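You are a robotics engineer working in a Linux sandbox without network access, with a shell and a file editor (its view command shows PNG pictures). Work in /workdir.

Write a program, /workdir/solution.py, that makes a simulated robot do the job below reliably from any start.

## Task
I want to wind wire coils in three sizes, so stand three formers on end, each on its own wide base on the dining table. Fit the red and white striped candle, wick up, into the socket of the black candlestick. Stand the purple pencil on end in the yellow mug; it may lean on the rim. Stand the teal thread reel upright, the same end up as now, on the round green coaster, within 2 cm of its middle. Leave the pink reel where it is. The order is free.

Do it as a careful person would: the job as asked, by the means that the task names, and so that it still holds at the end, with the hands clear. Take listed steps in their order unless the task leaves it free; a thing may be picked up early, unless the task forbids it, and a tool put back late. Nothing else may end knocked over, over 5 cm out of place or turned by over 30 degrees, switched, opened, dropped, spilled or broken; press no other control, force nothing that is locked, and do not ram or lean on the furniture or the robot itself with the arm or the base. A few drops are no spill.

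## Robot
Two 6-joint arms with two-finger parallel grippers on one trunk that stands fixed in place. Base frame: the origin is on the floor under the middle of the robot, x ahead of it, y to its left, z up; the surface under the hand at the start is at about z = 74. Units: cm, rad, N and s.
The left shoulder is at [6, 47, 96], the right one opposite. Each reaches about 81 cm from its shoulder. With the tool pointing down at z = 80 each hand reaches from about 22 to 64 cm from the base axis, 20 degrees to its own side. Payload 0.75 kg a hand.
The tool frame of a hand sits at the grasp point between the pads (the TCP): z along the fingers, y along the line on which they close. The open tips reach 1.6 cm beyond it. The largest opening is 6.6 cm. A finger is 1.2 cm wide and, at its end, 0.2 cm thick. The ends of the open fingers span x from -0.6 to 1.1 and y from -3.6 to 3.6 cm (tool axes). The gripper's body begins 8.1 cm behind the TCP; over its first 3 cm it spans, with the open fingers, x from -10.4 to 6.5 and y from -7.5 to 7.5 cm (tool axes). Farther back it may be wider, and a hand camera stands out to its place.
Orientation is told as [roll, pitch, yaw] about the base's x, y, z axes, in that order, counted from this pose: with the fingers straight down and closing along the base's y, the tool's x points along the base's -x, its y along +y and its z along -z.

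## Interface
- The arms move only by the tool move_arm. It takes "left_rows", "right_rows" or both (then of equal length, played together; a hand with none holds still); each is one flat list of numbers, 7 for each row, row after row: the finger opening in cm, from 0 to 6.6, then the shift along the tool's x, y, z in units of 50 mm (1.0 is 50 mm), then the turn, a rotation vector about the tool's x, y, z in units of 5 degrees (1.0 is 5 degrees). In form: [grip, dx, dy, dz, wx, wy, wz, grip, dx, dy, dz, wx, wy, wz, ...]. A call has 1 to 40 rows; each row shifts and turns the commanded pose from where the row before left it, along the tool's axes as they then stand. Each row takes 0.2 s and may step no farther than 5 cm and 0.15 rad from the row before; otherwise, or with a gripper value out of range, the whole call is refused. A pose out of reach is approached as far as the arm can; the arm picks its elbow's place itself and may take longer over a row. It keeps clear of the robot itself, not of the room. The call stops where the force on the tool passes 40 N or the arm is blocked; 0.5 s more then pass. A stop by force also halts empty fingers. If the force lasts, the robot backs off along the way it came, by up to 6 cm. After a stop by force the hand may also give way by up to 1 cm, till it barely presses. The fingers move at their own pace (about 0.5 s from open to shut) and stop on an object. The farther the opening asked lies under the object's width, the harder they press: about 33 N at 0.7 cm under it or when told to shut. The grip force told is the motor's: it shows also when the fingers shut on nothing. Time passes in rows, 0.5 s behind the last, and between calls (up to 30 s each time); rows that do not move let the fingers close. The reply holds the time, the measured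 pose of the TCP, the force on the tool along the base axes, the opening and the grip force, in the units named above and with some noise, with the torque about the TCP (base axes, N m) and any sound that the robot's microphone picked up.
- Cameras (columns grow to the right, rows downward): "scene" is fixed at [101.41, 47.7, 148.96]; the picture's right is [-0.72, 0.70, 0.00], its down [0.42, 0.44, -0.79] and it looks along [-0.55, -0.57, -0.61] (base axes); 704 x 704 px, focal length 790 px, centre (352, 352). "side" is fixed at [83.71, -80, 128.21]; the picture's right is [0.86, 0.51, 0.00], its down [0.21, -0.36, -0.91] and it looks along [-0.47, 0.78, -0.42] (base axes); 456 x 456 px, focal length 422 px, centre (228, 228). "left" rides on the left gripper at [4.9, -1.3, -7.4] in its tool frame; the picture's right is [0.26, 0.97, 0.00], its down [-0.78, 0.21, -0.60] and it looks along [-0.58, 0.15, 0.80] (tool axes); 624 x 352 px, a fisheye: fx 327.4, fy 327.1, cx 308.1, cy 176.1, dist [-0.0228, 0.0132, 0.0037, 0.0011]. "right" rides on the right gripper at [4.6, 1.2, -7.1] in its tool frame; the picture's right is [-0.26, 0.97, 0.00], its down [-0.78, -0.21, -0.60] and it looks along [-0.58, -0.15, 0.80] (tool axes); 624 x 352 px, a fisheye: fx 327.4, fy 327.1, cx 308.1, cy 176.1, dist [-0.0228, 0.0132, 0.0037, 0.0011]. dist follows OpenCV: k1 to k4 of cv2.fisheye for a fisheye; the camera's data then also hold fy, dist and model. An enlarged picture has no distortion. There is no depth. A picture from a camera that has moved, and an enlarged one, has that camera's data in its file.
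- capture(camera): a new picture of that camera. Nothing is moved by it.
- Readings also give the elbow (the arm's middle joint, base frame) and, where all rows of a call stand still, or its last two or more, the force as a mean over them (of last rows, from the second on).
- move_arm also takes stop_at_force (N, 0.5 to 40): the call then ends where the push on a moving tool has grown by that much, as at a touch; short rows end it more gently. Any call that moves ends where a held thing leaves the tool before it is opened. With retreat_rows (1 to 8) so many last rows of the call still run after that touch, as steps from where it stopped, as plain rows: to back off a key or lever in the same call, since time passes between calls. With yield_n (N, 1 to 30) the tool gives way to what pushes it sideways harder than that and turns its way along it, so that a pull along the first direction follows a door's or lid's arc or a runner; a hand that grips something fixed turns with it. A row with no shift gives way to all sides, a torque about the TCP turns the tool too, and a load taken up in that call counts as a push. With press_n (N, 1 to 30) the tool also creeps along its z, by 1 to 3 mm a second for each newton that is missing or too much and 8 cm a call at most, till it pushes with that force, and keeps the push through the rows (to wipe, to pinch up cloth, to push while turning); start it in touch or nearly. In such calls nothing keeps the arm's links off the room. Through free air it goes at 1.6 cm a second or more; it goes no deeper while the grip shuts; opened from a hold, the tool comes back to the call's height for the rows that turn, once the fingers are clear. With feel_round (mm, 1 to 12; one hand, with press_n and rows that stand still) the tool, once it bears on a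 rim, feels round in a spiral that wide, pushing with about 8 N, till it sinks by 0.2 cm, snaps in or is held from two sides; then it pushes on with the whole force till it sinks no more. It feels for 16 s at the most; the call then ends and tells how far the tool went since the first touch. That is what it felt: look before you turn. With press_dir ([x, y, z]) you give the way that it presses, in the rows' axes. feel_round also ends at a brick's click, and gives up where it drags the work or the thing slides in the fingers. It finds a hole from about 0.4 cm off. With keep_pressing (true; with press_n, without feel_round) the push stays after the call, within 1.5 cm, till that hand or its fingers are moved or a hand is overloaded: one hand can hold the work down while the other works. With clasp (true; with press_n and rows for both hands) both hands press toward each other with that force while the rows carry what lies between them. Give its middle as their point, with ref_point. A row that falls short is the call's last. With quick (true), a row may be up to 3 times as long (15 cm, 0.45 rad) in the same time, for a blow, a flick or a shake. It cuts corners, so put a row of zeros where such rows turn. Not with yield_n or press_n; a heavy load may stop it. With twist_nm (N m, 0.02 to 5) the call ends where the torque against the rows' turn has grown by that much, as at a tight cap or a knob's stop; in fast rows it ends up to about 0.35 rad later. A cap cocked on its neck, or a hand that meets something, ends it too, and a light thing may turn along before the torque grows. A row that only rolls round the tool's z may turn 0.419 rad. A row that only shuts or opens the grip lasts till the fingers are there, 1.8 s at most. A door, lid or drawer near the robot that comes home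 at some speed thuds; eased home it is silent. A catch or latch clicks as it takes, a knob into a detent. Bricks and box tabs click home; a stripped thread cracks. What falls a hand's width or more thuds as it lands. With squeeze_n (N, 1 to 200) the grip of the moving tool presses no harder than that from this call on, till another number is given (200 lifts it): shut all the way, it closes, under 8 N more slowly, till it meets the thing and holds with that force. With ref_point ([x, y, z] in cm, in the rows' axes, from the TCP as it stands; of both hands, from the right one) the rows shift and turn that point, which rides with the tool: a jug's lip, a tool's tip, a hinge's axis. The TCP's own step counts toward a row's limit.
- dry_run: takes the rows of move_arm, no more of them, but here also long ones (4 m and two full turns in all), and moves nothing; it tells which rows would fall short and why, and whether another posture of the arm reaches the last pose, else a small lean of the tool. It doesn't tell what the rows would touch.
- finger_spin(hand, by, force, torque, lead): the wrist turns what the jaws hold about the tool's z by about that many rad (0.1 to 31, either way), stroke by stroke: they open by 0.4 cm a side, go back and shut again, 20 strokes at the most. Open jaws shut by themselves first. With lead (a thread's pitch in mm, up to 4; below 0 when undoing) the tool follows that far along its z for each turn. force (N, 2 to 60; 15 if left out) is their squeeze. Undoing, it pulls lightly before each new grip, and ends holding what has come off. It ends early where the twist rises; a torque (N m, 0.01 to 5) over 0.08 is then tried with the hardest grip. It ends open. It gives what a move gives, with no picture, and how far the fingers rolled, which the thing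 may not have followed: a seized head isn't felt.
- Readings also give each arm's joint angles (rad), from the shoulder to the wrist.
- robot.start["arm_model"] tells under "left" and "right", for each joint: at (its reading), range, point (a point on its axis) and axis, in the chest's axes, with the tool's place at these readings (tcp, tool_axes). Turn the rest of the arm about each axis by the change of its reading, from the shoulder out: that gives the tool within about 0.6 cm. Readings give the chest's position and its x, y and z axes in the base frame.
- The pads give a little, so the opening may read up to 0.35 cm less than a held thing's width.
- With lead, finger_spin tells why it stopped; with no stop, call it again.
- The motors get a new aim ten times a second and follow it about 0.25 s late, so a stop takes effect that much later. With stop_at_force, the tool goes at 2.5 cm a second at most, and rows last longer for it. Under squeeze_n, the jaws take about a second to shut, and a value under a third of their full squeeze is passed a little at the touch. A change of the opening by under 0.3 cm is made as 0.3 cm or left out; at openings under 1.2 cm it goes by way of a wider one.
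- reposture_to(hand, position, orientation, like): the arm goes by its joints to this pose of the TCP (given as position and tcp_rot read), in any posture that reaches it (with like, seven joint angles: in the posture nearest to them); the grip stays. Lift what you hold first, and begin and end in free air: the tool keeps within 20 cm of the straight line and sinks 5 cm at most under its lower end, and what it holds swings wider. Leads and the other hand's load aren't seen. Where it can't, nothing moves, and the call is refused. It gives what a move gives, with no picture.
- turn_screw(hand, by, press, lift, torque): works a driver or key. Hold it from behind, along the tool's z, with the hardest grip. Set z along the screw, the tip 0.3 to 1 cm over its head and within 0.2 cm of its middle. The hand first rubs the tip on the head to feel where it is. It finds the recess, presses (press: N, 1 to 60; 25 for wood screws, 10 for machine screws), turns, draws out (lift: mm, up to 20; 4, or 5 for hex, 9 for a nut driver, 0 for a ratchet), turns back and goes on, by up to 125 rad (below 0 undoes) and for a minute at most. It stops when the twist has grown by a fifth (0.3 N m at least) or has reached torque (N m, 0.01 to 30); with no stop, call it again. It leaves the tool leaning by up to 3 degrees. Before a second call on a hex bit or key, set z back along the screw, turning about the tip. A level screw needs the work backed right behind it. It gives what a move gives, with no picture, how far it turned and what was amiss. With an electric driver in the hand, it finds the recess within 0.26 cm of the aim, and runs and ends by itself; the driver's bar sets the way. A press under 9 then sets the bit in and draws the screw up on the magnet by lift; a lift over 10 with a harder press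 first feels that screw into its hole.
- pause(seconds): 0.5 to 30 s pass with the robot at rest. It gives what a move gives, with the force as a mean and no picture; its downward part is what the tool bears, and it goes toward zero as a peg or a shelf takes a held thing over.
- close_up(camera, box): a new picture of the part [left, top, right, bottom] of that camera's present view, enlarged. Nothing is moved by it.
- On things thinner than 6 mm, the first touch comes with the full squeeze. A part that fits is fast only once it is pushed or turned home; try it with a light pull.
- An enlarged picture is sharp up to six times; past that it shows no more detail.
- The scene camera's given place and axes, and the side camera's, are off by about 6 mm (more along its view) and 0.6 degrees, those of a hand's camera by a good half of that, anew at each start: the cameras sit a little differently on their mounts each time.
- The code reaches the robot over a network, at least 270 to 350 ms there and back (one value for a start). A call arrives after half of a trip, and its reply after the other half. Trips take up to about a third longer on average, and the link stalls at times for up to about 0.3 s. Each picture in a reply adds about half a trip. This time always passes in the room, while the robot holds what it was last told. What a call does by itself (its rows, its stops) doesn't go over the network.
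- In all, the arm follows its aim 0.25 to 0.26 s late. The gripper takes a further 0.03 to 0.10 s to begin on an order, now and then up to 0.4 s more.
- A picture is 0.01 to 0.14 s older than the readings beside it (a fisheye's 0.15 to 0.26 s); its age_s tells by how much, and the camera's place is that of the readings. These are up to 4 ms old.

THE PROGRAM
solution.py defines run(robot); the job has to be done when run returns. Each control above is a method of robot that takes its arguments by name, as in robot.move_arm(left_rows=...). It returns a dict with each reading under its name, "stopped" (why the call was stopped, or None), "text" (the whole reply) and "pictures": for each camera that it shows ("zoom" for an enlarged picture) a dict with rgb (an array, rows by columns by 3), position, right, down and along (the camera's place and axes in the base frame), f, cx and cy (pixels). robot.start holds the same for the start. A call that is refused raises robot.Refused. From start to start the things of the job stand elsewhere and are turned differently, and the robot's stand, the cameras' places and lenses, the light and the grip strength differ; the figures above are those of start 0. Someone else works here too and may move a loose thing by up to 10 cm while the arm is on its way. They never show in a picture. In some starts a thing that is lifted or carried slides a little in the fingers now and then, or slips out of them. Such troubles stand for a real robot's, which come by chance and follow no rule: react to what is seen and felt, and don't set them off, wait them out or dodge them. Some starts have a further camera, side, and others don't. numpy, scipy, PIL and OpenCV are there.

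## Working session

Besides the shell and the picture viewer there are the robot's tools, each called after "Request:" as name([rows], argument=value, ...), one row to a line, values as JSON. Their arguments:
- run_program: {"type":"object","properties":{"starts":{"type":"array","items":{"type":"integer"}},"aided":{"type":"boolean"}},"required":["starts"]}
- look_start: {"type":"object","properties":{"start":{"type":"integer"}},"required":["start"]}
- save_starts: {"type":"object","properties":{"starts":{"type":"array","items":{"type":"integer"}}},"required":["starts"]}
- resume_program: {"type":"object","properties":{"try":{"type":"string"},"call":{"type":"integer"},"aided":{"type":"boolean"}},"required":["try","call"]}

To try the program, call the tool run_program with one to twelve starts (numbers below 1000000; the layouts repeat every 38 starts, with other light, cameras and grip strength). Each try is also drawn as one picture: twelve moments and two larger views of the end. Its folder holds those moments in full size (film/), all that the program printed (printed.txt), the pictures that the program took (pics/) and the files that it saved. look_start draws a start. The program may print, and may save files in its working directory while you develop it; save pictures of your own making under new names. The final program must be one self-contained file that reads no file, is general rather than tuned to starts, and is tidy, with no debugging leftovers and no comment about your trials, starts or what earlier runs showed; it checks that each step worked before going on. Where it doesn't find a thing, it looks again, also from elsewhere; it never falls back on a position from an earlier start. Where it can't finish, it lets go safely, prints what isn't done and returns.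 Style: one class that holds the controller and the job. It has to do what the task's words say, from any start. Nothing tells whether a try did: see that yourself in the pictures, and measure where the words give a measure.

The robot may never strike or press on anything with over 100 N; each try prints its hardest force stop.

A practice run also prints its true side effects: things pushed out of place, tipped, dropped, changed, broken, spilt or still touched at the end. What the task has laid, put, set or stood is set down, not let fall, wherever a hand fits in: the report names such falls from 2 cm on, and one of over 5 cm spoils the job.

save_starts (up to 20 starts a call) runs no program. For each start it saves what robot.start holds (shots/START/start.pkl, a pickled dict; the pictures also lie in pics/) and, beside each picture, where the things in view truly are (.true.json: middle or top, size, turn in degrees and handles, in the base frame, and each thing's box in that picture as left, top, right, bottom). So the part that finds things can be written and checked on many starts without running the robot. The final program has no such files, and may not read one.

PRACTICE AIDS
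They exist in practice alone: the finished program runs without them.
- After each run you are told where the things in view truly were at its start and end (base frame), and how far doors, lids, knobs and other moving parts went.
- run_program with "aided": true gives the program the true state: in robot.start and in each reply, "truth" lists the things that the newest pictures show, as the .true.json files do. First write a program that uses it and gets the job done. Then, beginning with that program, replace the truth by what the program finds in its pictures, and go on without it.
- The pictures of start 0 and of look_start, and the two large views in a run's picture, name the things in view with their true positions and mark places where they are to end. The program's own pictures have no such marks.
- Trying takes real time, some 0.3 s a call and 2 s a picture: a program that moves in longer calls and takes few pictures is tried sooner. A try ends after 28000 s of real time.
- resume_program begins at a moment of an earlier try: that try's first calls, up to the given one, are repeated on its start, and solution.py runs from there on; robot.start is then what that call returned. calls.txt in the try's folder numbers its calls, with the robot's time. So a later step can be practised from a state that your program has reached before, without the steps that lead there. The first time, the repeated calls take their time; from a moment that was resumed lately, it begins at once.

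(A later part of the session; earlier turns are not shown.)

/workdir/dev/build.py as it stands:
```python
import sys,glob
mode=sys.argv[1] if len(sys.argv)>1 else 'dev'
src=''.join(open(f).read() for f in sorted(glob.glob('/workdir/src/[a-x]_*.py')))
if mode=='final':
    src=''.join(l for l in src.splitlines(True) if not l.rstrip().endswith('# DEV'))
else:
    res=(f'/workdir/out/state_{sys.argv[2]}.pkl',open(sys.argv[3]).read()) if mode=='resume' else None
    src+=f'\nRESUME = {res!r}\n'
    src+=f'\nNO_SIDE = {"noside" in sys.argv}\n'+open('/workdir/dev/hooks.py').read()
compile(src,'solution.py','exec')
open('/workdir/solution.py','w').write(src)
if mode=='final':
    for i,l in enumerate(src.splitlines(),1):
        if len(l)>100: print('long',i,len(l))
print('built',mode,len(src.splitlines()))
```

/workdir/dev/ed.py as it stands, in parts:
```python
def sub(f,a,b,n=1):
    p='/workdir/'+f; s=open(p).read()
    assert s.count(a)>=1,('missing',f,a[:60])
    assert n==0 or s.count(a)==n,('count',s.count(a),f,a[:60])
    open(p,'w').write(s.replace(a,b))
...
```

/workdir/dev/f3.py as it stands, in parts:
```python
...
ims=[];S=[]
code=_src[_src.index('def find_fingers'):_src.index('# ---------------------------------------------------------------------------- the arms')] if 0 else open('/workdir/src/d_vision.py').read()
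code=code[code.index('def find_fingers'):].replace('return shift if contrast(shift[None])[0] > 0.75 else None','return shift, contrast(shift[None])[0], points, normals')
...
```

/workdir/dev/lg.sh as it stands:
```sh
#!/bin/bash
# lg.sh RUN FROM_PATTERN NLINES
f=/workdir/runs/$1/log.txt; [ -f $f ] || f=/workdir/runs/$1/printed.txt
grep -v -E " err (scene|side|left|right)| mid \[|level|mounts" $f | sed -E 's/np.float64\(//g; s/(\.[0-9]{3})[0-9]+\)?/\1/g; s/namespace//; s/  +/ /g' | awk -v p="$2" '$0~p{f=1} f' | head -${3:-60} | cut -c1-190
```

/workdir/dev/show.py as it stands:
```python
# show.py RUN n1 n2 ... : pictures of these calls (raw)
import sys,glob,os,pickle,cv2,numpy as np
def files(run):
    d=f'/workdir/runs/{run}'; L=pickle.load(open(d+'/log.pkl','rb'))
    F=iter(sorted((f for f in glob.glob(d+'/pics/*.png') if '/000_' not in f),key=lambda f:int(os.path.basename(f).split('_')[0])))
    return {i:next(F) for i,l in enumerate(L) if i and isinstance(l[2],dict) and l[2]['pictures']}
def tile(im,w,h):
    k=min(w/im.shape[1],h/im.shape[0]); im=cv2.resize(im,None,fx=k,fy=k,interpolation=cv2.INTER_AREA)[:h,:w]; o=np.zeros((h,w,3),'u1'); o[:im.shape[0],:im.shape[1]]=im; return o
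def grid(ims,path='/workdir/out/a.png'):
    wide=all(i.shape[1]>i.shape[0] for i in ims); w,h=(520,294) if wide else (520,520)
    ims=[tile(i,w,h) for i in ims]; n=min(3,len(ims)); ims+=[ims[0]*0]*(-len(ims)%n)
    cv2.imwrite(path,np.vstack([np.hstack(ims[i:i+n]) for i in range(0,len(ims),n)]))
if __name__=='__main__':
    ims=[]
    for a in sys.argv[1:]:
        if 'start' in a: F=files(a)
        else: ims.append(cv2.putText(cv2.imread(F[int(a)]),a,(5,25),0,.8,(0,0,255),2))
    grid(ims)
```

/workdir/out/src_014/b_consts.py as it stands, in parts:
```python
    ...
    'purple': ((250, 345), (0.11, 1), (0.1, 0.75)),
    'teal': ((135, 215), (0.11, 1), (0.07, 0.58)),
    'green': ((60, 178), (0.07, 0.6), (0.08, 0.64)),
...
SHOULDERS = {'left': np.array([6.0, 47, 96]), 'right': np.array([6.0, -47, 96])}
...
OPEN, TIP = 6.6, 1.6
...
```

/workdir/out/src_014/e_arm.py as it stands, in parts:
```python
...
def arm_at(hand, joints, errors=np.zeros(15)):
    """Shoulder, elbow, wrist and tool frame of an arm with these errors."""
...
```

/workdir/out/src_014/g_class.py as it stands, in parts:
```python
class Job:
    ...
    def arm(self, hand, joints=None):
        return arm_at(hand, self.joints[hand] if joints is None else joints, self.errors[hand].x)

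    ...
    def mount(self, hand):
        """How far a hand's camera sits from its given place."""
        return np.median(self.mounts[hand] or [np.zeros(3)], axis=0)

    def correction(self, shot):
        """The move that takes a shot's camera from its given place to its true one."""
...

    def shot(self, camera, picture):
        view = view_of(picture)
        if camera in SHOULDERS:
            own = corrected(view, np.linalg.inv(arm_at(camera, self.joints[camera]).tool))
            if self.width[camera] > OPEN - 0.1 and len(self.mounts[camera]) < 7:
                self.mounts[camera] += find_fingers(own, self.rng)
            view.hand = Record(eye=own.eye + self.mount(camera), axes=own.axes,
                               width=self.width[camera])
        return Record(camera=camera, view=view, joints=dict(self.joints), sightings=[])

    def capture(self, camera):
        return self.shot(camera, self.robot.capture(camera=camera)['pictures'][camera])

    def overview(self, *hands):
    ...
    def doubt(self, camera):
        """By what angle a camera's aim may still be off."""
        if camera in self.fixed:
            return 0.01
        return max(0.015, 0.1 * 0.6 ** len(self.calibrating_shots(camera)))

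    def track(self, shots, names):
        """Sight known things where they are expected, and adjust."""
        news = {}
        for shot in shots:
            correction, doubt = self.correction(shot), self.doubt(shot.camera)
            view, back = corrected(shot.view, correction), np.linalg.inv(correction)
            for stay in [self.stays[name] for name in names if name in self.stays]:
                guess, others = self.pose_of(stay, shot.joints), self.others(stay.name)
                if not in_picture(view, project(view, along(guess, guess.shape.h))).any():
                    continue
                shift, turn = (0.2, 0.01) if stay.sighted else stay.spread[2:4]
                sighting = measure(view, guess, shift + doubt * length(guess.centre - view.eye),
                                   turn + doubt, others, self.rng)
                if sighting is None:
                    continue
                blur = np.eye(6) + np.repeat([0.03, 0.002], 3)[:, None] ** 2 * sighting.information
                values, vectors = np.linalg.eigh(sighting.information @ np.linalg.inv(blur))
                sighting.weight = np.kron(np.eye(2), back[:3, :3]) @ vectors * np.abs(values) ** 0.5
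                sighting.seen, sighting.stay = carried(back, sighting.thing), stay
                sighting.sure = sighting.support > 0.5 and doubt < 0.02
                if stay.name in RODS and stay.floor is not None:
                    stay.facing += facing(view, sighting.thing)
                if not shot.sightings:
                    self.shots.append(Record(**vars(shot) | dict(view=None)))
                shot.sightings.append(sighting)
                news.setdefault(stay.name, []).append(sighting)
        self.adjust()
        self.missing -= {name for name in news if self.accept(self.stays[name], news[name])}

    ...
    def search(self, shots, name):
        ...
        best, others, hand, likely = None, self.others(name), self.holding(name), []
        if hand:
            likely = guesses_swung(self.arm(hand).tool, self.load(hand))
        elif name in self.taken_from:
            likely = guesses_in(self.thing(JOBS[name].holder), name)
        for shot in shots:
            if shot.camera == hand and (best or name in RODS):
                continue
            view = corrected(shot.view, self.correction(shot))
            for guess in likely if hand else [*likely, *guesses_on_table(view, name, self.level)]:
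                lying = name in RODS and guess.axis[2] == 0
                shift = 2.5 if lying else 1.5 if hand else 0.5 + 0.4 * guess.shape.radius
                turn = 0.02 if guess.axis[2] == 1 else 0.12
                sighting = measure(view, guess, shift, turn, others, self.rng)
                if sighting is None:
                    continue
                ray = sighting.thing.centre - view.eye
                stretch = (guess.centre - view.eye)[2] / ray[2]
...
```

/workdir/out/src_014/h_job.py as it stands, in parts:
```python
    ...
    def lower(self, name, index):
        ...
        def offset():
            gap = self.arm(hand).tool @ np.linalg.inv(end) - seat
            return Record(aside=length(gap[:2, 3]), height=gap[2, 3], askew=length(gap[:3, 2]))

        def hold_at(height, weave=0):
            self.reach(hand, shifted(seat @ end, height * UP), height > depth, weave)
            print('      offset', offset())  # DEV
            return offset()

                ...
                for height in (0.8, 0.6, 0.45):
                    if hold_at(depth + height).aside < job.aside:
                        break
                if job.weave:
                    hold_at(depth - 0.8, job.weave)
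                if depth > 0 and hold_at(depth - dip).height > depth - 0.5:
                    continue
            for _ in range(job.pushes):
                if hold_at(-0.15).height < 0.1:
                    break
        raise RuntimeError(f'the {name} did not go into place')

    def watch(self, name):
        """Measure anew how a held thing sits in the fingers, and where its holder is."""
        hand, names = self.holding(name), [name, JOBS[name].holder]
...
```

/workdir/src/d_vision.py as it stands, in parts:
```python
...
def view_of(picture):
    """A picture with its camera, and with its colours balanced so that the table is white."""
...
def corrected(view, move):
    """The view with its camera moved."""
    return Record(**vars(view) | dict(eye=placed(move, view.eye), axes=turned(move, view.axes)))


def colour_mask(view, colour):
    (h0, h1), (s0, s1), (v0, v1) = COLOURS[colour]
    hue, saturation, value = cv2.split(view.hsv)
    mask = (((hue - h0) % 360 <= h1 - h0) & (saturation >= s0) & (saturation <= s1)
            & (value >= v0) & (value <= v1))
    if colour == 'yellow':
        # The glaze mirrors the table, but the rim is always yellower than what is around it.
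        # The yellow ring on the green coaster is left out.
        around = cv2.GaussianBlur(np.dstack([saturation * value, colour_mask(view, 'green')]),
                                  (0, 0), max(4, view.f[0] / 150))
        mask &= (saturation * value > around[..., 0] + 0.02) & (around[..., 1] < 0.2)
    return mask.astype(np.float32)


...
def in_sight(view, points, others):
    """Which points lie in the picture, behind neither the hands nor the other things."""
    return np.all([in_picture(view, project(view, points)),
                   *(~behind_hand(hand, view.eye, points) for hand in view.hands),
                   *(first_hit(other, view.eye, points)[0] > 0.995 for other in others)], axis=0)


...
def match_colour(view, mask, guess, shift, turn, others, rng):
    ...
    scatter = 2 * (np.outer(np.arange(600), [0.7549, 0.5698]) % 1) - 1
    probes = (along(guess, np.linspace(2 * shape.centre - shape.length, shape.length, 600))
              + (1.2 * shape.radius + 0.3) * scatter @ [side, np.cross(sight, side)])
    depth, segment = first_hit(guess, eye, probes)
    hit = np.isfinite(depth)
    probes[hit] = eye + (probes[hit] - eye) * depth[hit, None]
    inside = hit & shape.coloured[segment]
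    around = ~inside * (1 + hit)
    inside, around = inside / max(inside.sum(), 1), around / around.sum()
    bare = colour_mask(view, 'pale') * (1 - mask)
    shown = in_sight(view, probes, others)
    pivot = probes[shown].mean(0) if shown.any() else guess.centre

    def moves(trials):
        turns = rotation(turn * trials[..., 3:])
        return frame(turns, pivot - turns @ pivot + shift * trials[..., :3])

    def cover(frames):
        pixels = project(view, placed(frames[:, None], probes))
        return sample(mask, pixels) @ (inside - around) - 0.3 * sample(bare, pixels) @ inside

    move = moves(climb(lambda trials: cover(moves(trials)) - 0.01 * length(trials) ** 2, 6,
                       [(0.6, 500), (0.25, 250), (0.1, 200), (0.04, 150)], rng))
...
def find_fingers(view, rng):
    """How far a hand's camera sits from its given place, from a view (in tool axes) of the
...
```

View /workdir/out/a.png

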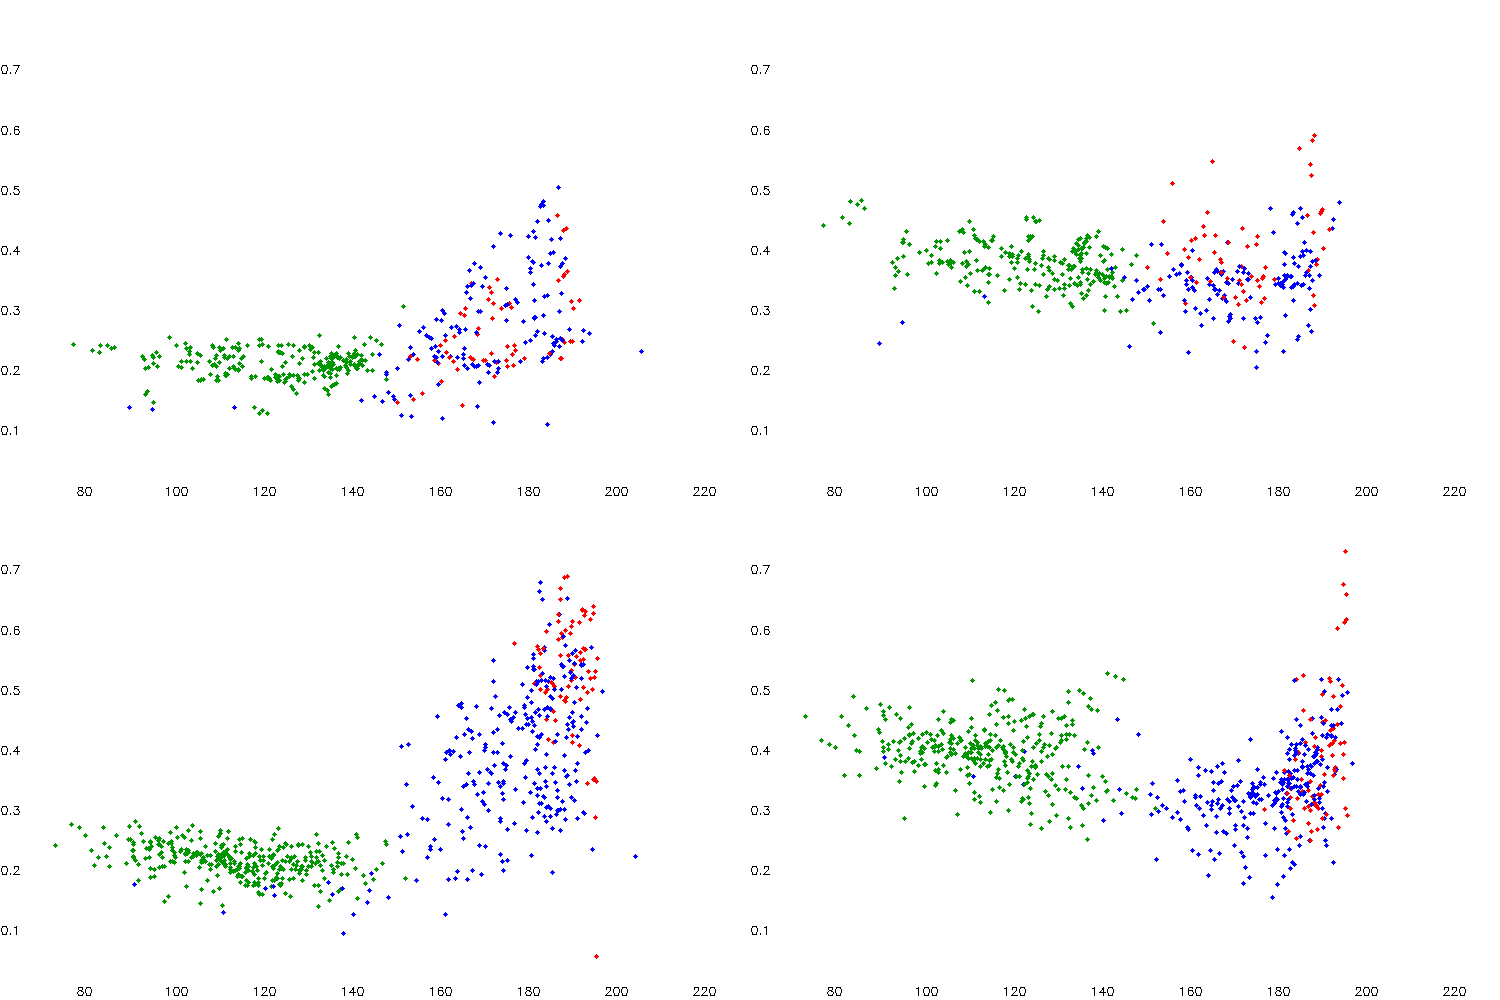

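```bash
cd /workdir/dev; export OMP_NUM_THREADS=1; cat > e1.py <<'EOF'
from ed import *
sub('src/d_vision.py','''    inside, around = inside / max(inside.sum(), 1), around / around.sum()
    bare = colour_mask(view, 'pale') * (1 - mask)
    shown = in_sight(view, probes, others)
''','''    shown = in_sight(view, probes, others)
    weight = np.where(shown, 1, 0.2)
    inside, around = (part * weight / max(part @ weight, 1) for part in (inside, around))
    bare = colour_mask(view, 'pale') * (1 - mask)
''')
sub('src/d_vision.py','''    return mask.astype(np.float32)
''','''    if colour == 'teal':
        # Teal shades into the green of the coaster.
        mask = mask * np.clip((hue - h0) / 35, 0, 1)
    return mask.astype(np.float32)
''')
sub('src/b_consts.py',"'teal': ((135, 215), (0.11, 1), (0.07, 0.58))","'teal': ((127, 215), (0.11, 1), (0.07, 0.8))")
sub('src/g_class.py','''    def shot(self, camera, picture):
        view = view_of(picture)
        if camera in SHOULDERS:
            own = corrected(view, np.linalg.inv(arm_at(camera, self.joints[camera]).tool))
            if self.width[camera] > OPEN - 0.1 and len(self.mounts[camera]) < 7:
                self.mounts[camera] += find_fingers(own, self.rng)
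            view.hand = Record(eye=own.eye + self.mount(camera), axes=own.axes,
                               width=self.width[camera])
        return Record(camera=camera, view=view, joints=dict(self.joints), sightings=[])
''','''    def shot(self, camera, picture):
        view = view_of(picture)
        if camera in SHOULDERS and self.width[camera] > OPEN - 0.1 and len(self.mounts[camera]) < 7:
            own = corrected(view, np.linalg.inv(arm_at(camera, self.joints[camera]).tool))
            self.mounts[camera] += find_fingers(own, self.rng)
        return Record(camera=camera, view=view, joints=dict(self.joints), sightings=[])

    def true_view(self, shot):
        """A fresh shot's view from where its camera truly is, with the hands that may block it."""
        view = corrected(shot.view, self.correction(shot))
        view.hands = [Record(tool=self.arm(hand).tool, width=self.width[hand]) for hand in SHOULDERS]
        return view
'''.replace('''        view.hands = [Record(tool=self.arm(hand).tool, width=self.width[hand]) for hand in SHOULDERS]
''','''        view.hands = [Record(tool=self.arm(hand).tool, width=width)
                      for hand, width in self.width.items()]
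'''))
sub('src/g_class.py','''            correction, doubt = self.correction(shot), self.doubt(shot.camera)
            view, back = corrected(shot.view, correction), np.linalg.inv(correction)
''','''            view, doubt = self.true_view(shot), self.doubt(shot.camera)
            back = np.linalg.inv(self.correction(shot))
''')
sub('src/g_class.py','''            view = corrected(shot.view, self.correction(shot))
            for guess''','''            view = self.true_view(shot)
            for guess''')
sub('src/h_job.py','''                if hold_at(-0.15).height < 0.1:
                    break
''','''                if hold_at(-0.15).height < 0.1:
                    break
            # What has to be weaved in may slide in the fingers instead, so it needs another look.
            if not job.weave and offset().height < job.short:
                return
''')
EOF
python e1.py; cat ../src/[a-x]_*.py > ../out/v_c.py; python ev.py c; python ev.py cmp old b c; cat u1.py
```

```text
candle           fix  | n 149 none  0 weak  0 bad  0 badsure  0 sup0.77 m0.5  79ms | n 149 none  0 weak  0 bad  0 badsure  0 sup0.86 m0.5  84ms | n 149 none  0 weak  0 bad  0 badsure  0 sup0.86 m0.5  80ms
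candle           hand | n 148 none  3 weak  0 bad  2 badsure  2 sup0.86 m1.2 120ms | n 148 none  3 weak  0 bad  1 badsure  1 sup0.86 m1.2 137ms | n 148 none  3 weak  0 bad  1 badsure  1 sup0.86 m1.2 128ms
candle      held fix  | n  69 none  0 weak  0 bad  0 badsure  0 sup0.84 m1.5  93ms | n  69 none  0 weak  0 bad  0 badsure  0 sup0.85 m1.5 103ms | n  69 none  0 weak  0 bad  0 badsure  0 sup0.85 m1.5  97ms
candle      held hand | n  69 none  0 weak  0 bad  0 badsure  0 sup0.83 m1.0 123ms | n  69 none  0 weak  0 bad  0 badsure  0 sup0.83 m1.0 139ms | n  69 none  0 weak  0 bad  0 badsure  0 sup0.83 m1.0 130ms
candlestick      fix  | n 276 none  0 weak  1 bad  0 badsure  0 sup0.94 m0.4  82ms | n 276 none  0 weak  0 bad  0 badsure  0 sup0.95 m0.4  87ms | n 276 none  0 weak  0 bad  0 badsure  0 sup0.95 m0.4  82ms
candlestick      hand | n 188 none  8 weak  0 bad  0 badsure  0 sup0.98 m1.0 112ms | n 188 none 10 weak  0 bad  1 badsure  1 sup0.98 m1.0 123ms | n 188 none  8 weak  0 bad  0 badsure  0 sup0.98 m1.0 115ms
coaster          fix  | n 116 none  0 weak  2 bad  0 badsure  0 sup0.90 m0.9  83ms | n 116 none  0 weak  0 bad  0 badsure  0 sup0.99 m0.8  88ms | n 116 none  0 weak  0 bad  0 badsure  0 sup0.99 m0.8  84ms
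coaster          hand | n  93 none  0 weak  0 bad  0 badsure  0 sup0.99 m1.2 103ms | n  93 none  0 weak  0 bad  0 badsure  0 sup0.99 m1.3 112ms | n  93 none  0 weak  0 bad  0 badsure  0 sup0.99 m1.2 106ms
mug              fix  | n 164 none  4 weak 27 bad  0 badsure  0 sup0.76 m1.0 112ms | n 164 none  0 weak  0 bad  0 badsure  0 sup0.79 m0.9 118ms | n 164 none  0 weak  0 bad  0 badsure  0 sup0.79 m0.8 111ms
mug              hand | n 137 none 72 weak  1 bad  0 badsure  0 sup0.89 m1.2 105ms | n 137 none 67 weak  0 bad  1 badsure  1 sup0.88 m1.3 114ms | n 137 none 68 weak  0 bad  0 badsure  0 sup0.89 m1.2 108ms
pencil           fix  | n 151 none 14 weak 11 bad 11 badsure 11 sup0.94 m0.5  70ms | n 151 none 14 weak  0 bad  6 badsure  6 sup0.97 m0.5  73ms | n 151 none 14 weak  0 bad  6 badsure  6 sup0.97 m0.5  69ms
pencil           hand | n 143 none 10 weak  0 bad  3 badsure  3 sup0.99 m1.0 100ms | n 143 none 10 weak  0 bad  3 badsure  3 sup1.00 m1.0 108ms | n 143 none 10 weak  0 bad  5 badsure  5 sup1.00 m1.0 103ms
pencil      held fix  | n 100 none 10 weak  3 bad 27 badsure 24 sup0.81 m1.2  78ms | n 100 none  4 weak  2 bad 21 badsure 19 sup0.91 m1.0  84ms | n 100 none  4 weak  2 bad 19 badsure 19 sup0.91 m1.0  80ms
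pencil      held hand | n 101 none 18 weak  0 bad  3 badsure  3 sup0.94 m1.4  98ms | n 101 none 11 weak  0 bad  4 badsure  4 sup0.94 m1.3 107ms | n 101 none 12 weak  0 bad  5 badsure  5 sup0.94 m1.4 101ms
pink reel        fix  | n 129 none 25 weak  5 bad  0 badsure  0 sup0.79 m0.5  68ms | n 129 none 30 weak  0 bad  0 badsure  0 sup0.82 m0.5  69ms | n 129 none 30 weak  0 bad  0 badsure  0 sup0.82 m0.5  65ms
pink reel        hand | n 125 none  3 weak  1 bad  4 badsure  4 sup0.93 m1.3  98ms | n 125 none  3 weak  1 bad  9 badsure  9 sup0.94 m1.3 104ms | n 125 none  3 weak  1 bad  9 badsure  9 sup0.94 m1.2  99ms
teal reel        fix  | n 123 none 32 weak  4 bad  0 badsure  0 sup0.68 m0.4  69ms | n 123 none 31 weak  3 bad  1 badsure  0 sup0.73 m0.5  70ms | n 123 none 28 weak  3 bad  0 badsure  0 sup0.82 m0.4  68ms
teal reel        hand | n 129 none 17 weak  3 bad  1 badsure  1 sup0.89 m1.4  99ms | n 129 none 18 weak  2 bad  1 badsure  1 sup0.89 m1.4 104ms | n 129 none 18 weak  0 bad  0 badsure  0 sup0.89 m1.4  99ms
teal reel   held fix  | n  78 none 44 weak  2 bad  6 badsure  5 sup0.65 m1.5  78ms | n  78 none 23 weak  6 bad 12 badsure  5 sup0.77 m2.8  83ms | n  78 none  7 weak  2 bad 12 badsure 10 sup0.81 m3.5  79ms
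teal reel   held hand | n  78 none  4 weak  3 bad  3 badsure  0 sup0.82 m0.7 101ms | n  78 none  4 weak  2 bad  2 badsure  0 sup0.83 m0.7 108ms | n  78 none  0 weak  0 bad  7 badsure  7 sup0.84 m0.7 103ms
# first survey on the start pictures
from vis import *
from multiprocessing import Pool
def one(s):
    d=start(s); T=layout(s); t0=time.time()
    if len(sys.argv)>2: d['pictures'].pop('side')
    j=Job(Record(start=d))
    j.examine([j.shot(c,d['pictures'][c]) for c in j.fixed])
    o=f'{s:2d} {time.time()-t0:.1f}s miss {j.missing or ""} '
    E={n:j.thing(n).centre-T[n].centre for n in j.stays if n in T}; m=np.median(list(E.values()),0)
    for n in E:
        a=j.thing(n).axis@T[n].axis
        o+=f' {n[:2]}{n[-1]} {length(E[n]-m):.1f}'+('' if a>.998 else f' AXIS{a:.2f}')+(f'[{j.stays[n].facing:.1f}]' if n in RODS else '')
    return o+' | '+' / '.join(' '.join(f'{x.misfit:.0f}' for x in sh.sightings) for sh in j.shots)
if __name__=='__main__':
    with Pool(2) as p:
        for o in p.imap(one,eval(sys.argv[1])): print(o)
```

```bash
cd /workdir/dev; export OMP_NUM_THREADS=1; python evs.py c "hand and mis>8 and not (name=='teal reel' and run=='012_start27')"; for a in "" scene; do python u1.py "range(40)" $a | awk '/AXIS|miss \{| [1-9]\.[0-9][ []/' | grep -E "AXIS|miss \{|[a-z] [1-9]\.[0-9]"; echo done; done
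```

```text
24
13 3.8s miss   cak 0.0 mug 0.1 cor 0.0 cae 0.0[6.8] pel 0.2 AXIS-1.00[0.0] tel 0.0 pil 0.0 | 1 1 1 0 1 1 0 / 1 1 1 0 2 1 1
done
13 2.0s miss   cak 0.2 mug 0.3 cor 0.2 cae 0.1[3.5] pel 0.4 AXIS-1.00[0.0] tel 0.0 pil 0.1 | 1 1 1 0 1 0 0
done
```

View /workdir/out/a.png

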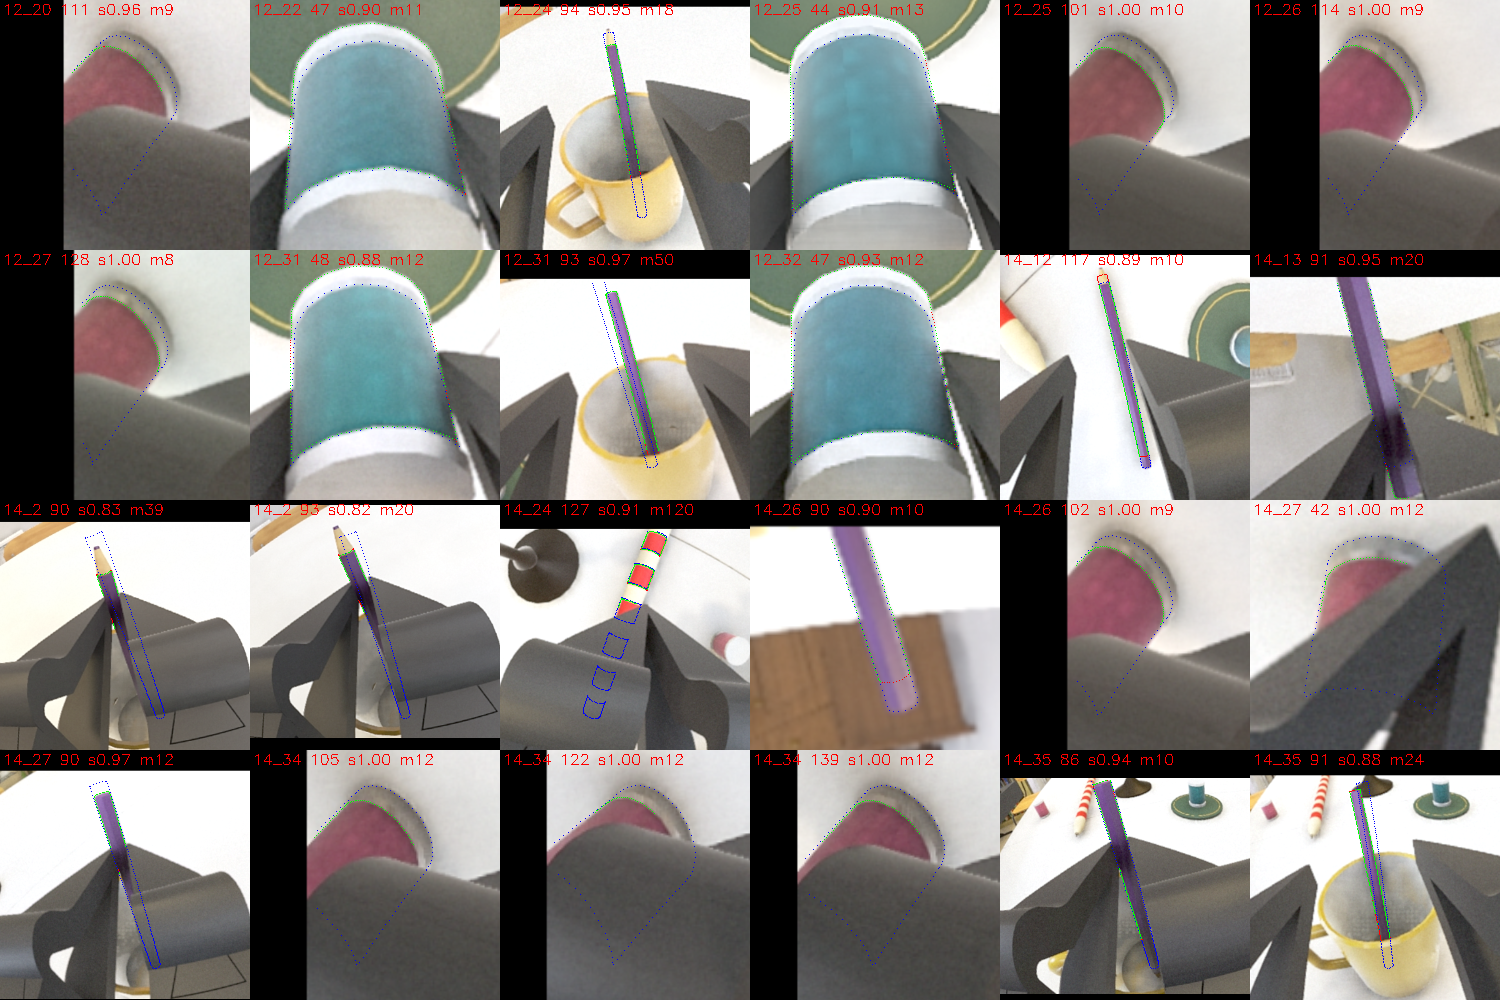

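```bash
cd /workdir/runs; for d in 011_* 012_* 014_*; do echo -n "$d: "; for n in candle pencil; do grep -E "  $n +mid" $d/log.txt | sed -E 's/.*facing //' | head -5 | tr '\n' ' '; echo -n ' | '; done; echo; done; cd ../dev; ./lg.sh 014_start2 "LOWER pencil" 32 | cut -c1-170
```

```text
011_start11: 4.2 30.4 47.7 62.7 62.7  | 0.3 3.5 5.7 5.7 MISSING 5.7  | 
011_start13: 6.7 61.1 87.4 113.7 121.3  | 0.0 0.0 0.7 0.7 0.7  | 
011_start14: 6.5 37.7 57.0 81.0 104.8  | 0.5 6.6 10.6 14.3 14.3  | 
011_start15: 8.9 67.9 100.9 115.6 115.6  | 0.9 6.8 10.8 10.8 10.8  | 
011_start16: 9.6 64.9 102.1 130.5 130.5  | 0.4 4.4 7.0 7.0 7.0  | 
011_start17: 7.3 62.6 90.0 107.0 107.0  | 0.6 6.4 7.8 7.8 7.8  | 
011_start18: 7.1 40.6 66.8 103.9 103.9  | 0.9 5.5 9.3 9.3 9.3  | 
011_start19: 8.0 54.4 83.8 108.0 108.0  | 0.9 9.2 11.9 11.9 11.9  | 
011_start20: 7.3 30.4 55.3 73.0 73.0  | 0.5 5.2 7.6 7.6 7.6  | 
011_start21: 8.2 55.2 83.5 109.8 109.8  | 0.8 8.3 12.0 12.0 12.0  | 
011_start3: 6.8 44.6 66.9 90.2 90.2  | 0.3 1.8 3.5 3.5 3.5  | 
011_start5: 4.0 28.9 43.7 55.3 72.4  | 0.6 4.0 2.3 5.9 5.9  | 
012_start20: 2.7 19.0 MISSING 23.9 36.8 40.3  | 0.5 5.0 0.9 2.7 2.7  | 
012_start22: 3.0 34.7 45.8 60.1 60.1  | 0.6 5.8 8.6 8.6 8.6  | 
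012_start24: 3.5 34.0 45.2 60.4 60.4  | 0.6 5.8 9.1 9.1 9.1  | 
012_start25: 2.7 27.8 39.6 38.0 38.0  | 0.5 6.5 8.6 8.6 8.6  | 
012_start26: 3.7 36.1 47.9 59.2 59.2  | 0.5 2.9 2.9 2.9 2.9  | 
012_start27: 2.4 26.9 MISSING 48.2 47.9 47.9  | 0.6 9.5 12.2 12.2 12.2  | 
012_start28: 3.2 21.4 33.4 43.5 43.5  | 0.5 6.9 8.8 8.8 8.8  | 
012_start29: 3.7 33.5 47.3 62.3 62.3  | 0.6 6.2 8.0 8.0 8.0  | 
012_start30: 4.5 48.4 71.6 86.4 86.4  | 0.4 7.6 9.8 9.8 9.8  | 
012_start31: 2.7 30.8 41.2 55.2 55.2  | 0.6 3.8 6.4 6.4 6.4  | 
012_start32: 3.2 37.5 46.4 58.2 74.7  | 0.2 2.8 MISSING 0.0 0.2 0.2  | 
012_start51: 3.5 32.7 46.4 60.4 75.6  | 0.0 0.0 0.0 MISSING 0.0 0.0  | 
014_start12: 3.5 47.8 57.9 82.1 84.9  | 0.5 0.5 MISSING 1.0 3.5 4.6  | 
014_start13: 3.4 31.7 MISSING 40.9 53.4 69.9  | 0.0 0.0 0.0 0.1 0.1  | 
014_start2: 3.3 21.0 35.7 46.7 46.7  | 0.5 6.0 8.0 8.0 8.0  | 
014_start24: 3.5 22.7 29.8 41.3 60.9  | 0.6 5.7 1.1 4.5 4.5  | 
014_start26: 3.7 25.2 36.9 48.1 48.1  | 0.5 3.3 3.2 3.2 3.2  | 
014_start27: 2.4 2.3 MISSING 20.7 19.2 19.2  | 0.6 5.0 7.7 7.7 7.7  | 
014_start33: 0.0 36.5 49.4 61.1 61.1  | 0.5 7.3 9.9 9.9 9.9  | 
014_start34: 3.0 24.9 40.6 54.1 67.5  | 0.2 3.2 3.4 3.4 3.4  | 
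014_start35: 2.8 29.6 38.2 57.2 57.2  | 0.6 5.8 8.5 8.5 8.5  | 
014_start36: 3.5 32.3 39.8 55.9 64.1  | 0.5 6.2 1.0 2.1 2.1  | 
014_start37: 4.0 18.1 27.8 43.9 43.9  | 0.4 4.0 6.4 6.4 6.4  | 
014_start51: 3.5 40.0 53.8 73.8 90.4  | 0.0 0.0 0.3 0.3 0.3  | 
[ 79 222s] LOWER pencil
[ 81 222s] saw scene pel:0.86/1.0/m0.3 mug:0.81/1.0/m2.0
[ 81 222s] saw right mug:0.90/0.2/m2.8
[ 81 222s] watched: end-floor [-1.12 0.74 14.04] axis [0.182, -0.125, 0.975] load [-5.454, -0.003, 1.234, 1.0, 0.009, -0.003]
[ 82 226s] reach right [ 57.64 -20.86 98.74] err [-0.06 0.14 -0.39] deg [ 0.28 0.01 -0.05] F [-1.8, -0.5, 3.9] w 0.6
 offset (aside=0.215, height=11.464, askew=0.005)
[ 83 228s] reach right [ 57.64 -20.86 97.44] err [0.02 0.03 0.01] deg [ 0.36 -0.14 -0.01] F [0.5, 3.1, 4.7] w 0.6
 offset (aside=0.122, height=10.566, askew=0.006)
[ 85 228s] saw scene pel:0.86/1.0/m0.3 mug:0.82/1.0/m1.9
[ 85 228s] saw right pel:0.85/0.1/m1.2 mug:0.91/0.2/m1.1
[ 85 228s] watched: end-floor [-0.76 0.68 10.67] axis [0.189, -0.115, 0.975] load [-5.355, -0.061, 1.215, 1.0, 0.008, -0.001]
[ 86 231s] reach right [ 57.59 -20.91 96.44] err [ 0.01 0.05 -0.05] deg [0.35 0.08 0.02] F [1.4, 3.0, 4.0] w 0.6
 offset (aside=0.126, height=9.602, askew=0.006)
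[ 87 233s] reach right [ 57.59 -20.91 94.38] err [ 0.02 -0.03 0.02] deg [ 0.03 0.15 -0.01] F [-0.3, 1.2, 4.4] w 0.6
 offset (aside=0.023, height=7.617, askew=0.002)
[ 88 236s] reach right [ 57.59 -20.91 86.64] err [0.11 0.09 0.33] deg [-0.26 -0.19 0.42] F [-11.8, -11.2, 7.5] w 0.6
 offset (aside=0.149, height=0.168, askew=0.006)
[ 90 236s] saw scene pel:0.68/1.0/m1.6 mug:0.48/1.0/m1.1
[ 90 236s] saw right 
[ 90 236s] watched: end-floor [-0.52 -0.7 1.84] axis [0.199, -0.035, 0.979] load [-3.589, 0.436, 1.42, 0.996, -0.056, -0.024]
[ 91 240s] reach right [ 57.29 -20.43 84.99] err [ 0.67 -0.18 1.69] deg [-0.9 -1.48 0.11] F [-6.9, -12.5, 15.3] w 0.68
 offset (aside=1.016, height=1.509, askew=0.030)
[ 93 240s] saw scene pel:0.65/1.0/m15.9 mug:0.43/1.0/m0.5
[ 93 240s] saw right pel:0.80/0.2/m21.2
[ 95 240s] saw scene cak:0.96/1.0/m0.2 mug:0.42/1.0/m0.8 cor:0.97/1.0/m0.5 cae:0.94/1.0/m0.4 pel:0.65/0.7/m0.6 tel:0.57/1.0/m0.4 pil:0.76/1.0/m0.4
[ 95 240s] saw right pel:0.57/0.2/m1.3
[ 95 240s] search mug
[ 95 240s] stay mug [ 57.09 -20.54 83.09] [ 0. -0. 1.] 1.5 None
[ 95 240s] saw scene mug:0.42/1.0/m0.0 mug:0.43/1.0/m1.2
[ 95 240s] saw right 
[ 96 240s] saw scene mug:0.46/1.0/m0.9 pel:0.76/0.8/m0.2
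[ 96 240s] watched: end-floor [-0.77 0.52 0.21] axis [0.217, -0.09, 0.972] load [-5.042, 0.391, 1.074, 0.995, -0.084, 0.022]
```

```bash
cd /workdir/dev; export OMP_NUM_THREADS=1; python build.py final; python build.py dev noside; python replay.py 012_start20 34 cur | tail -2
```

```text
built final 1459
built dev 1612
[ 34   121s]   reach right [ 21.79 -13.11  78.19] err [-0.7   0.28  0.08] deg [-0.04 -0.17 -0.01] F [2.2, 0.6, 5.1] w 5.0
calls 35 robot time 121.2 real 12 cpu 13 MB 251
```

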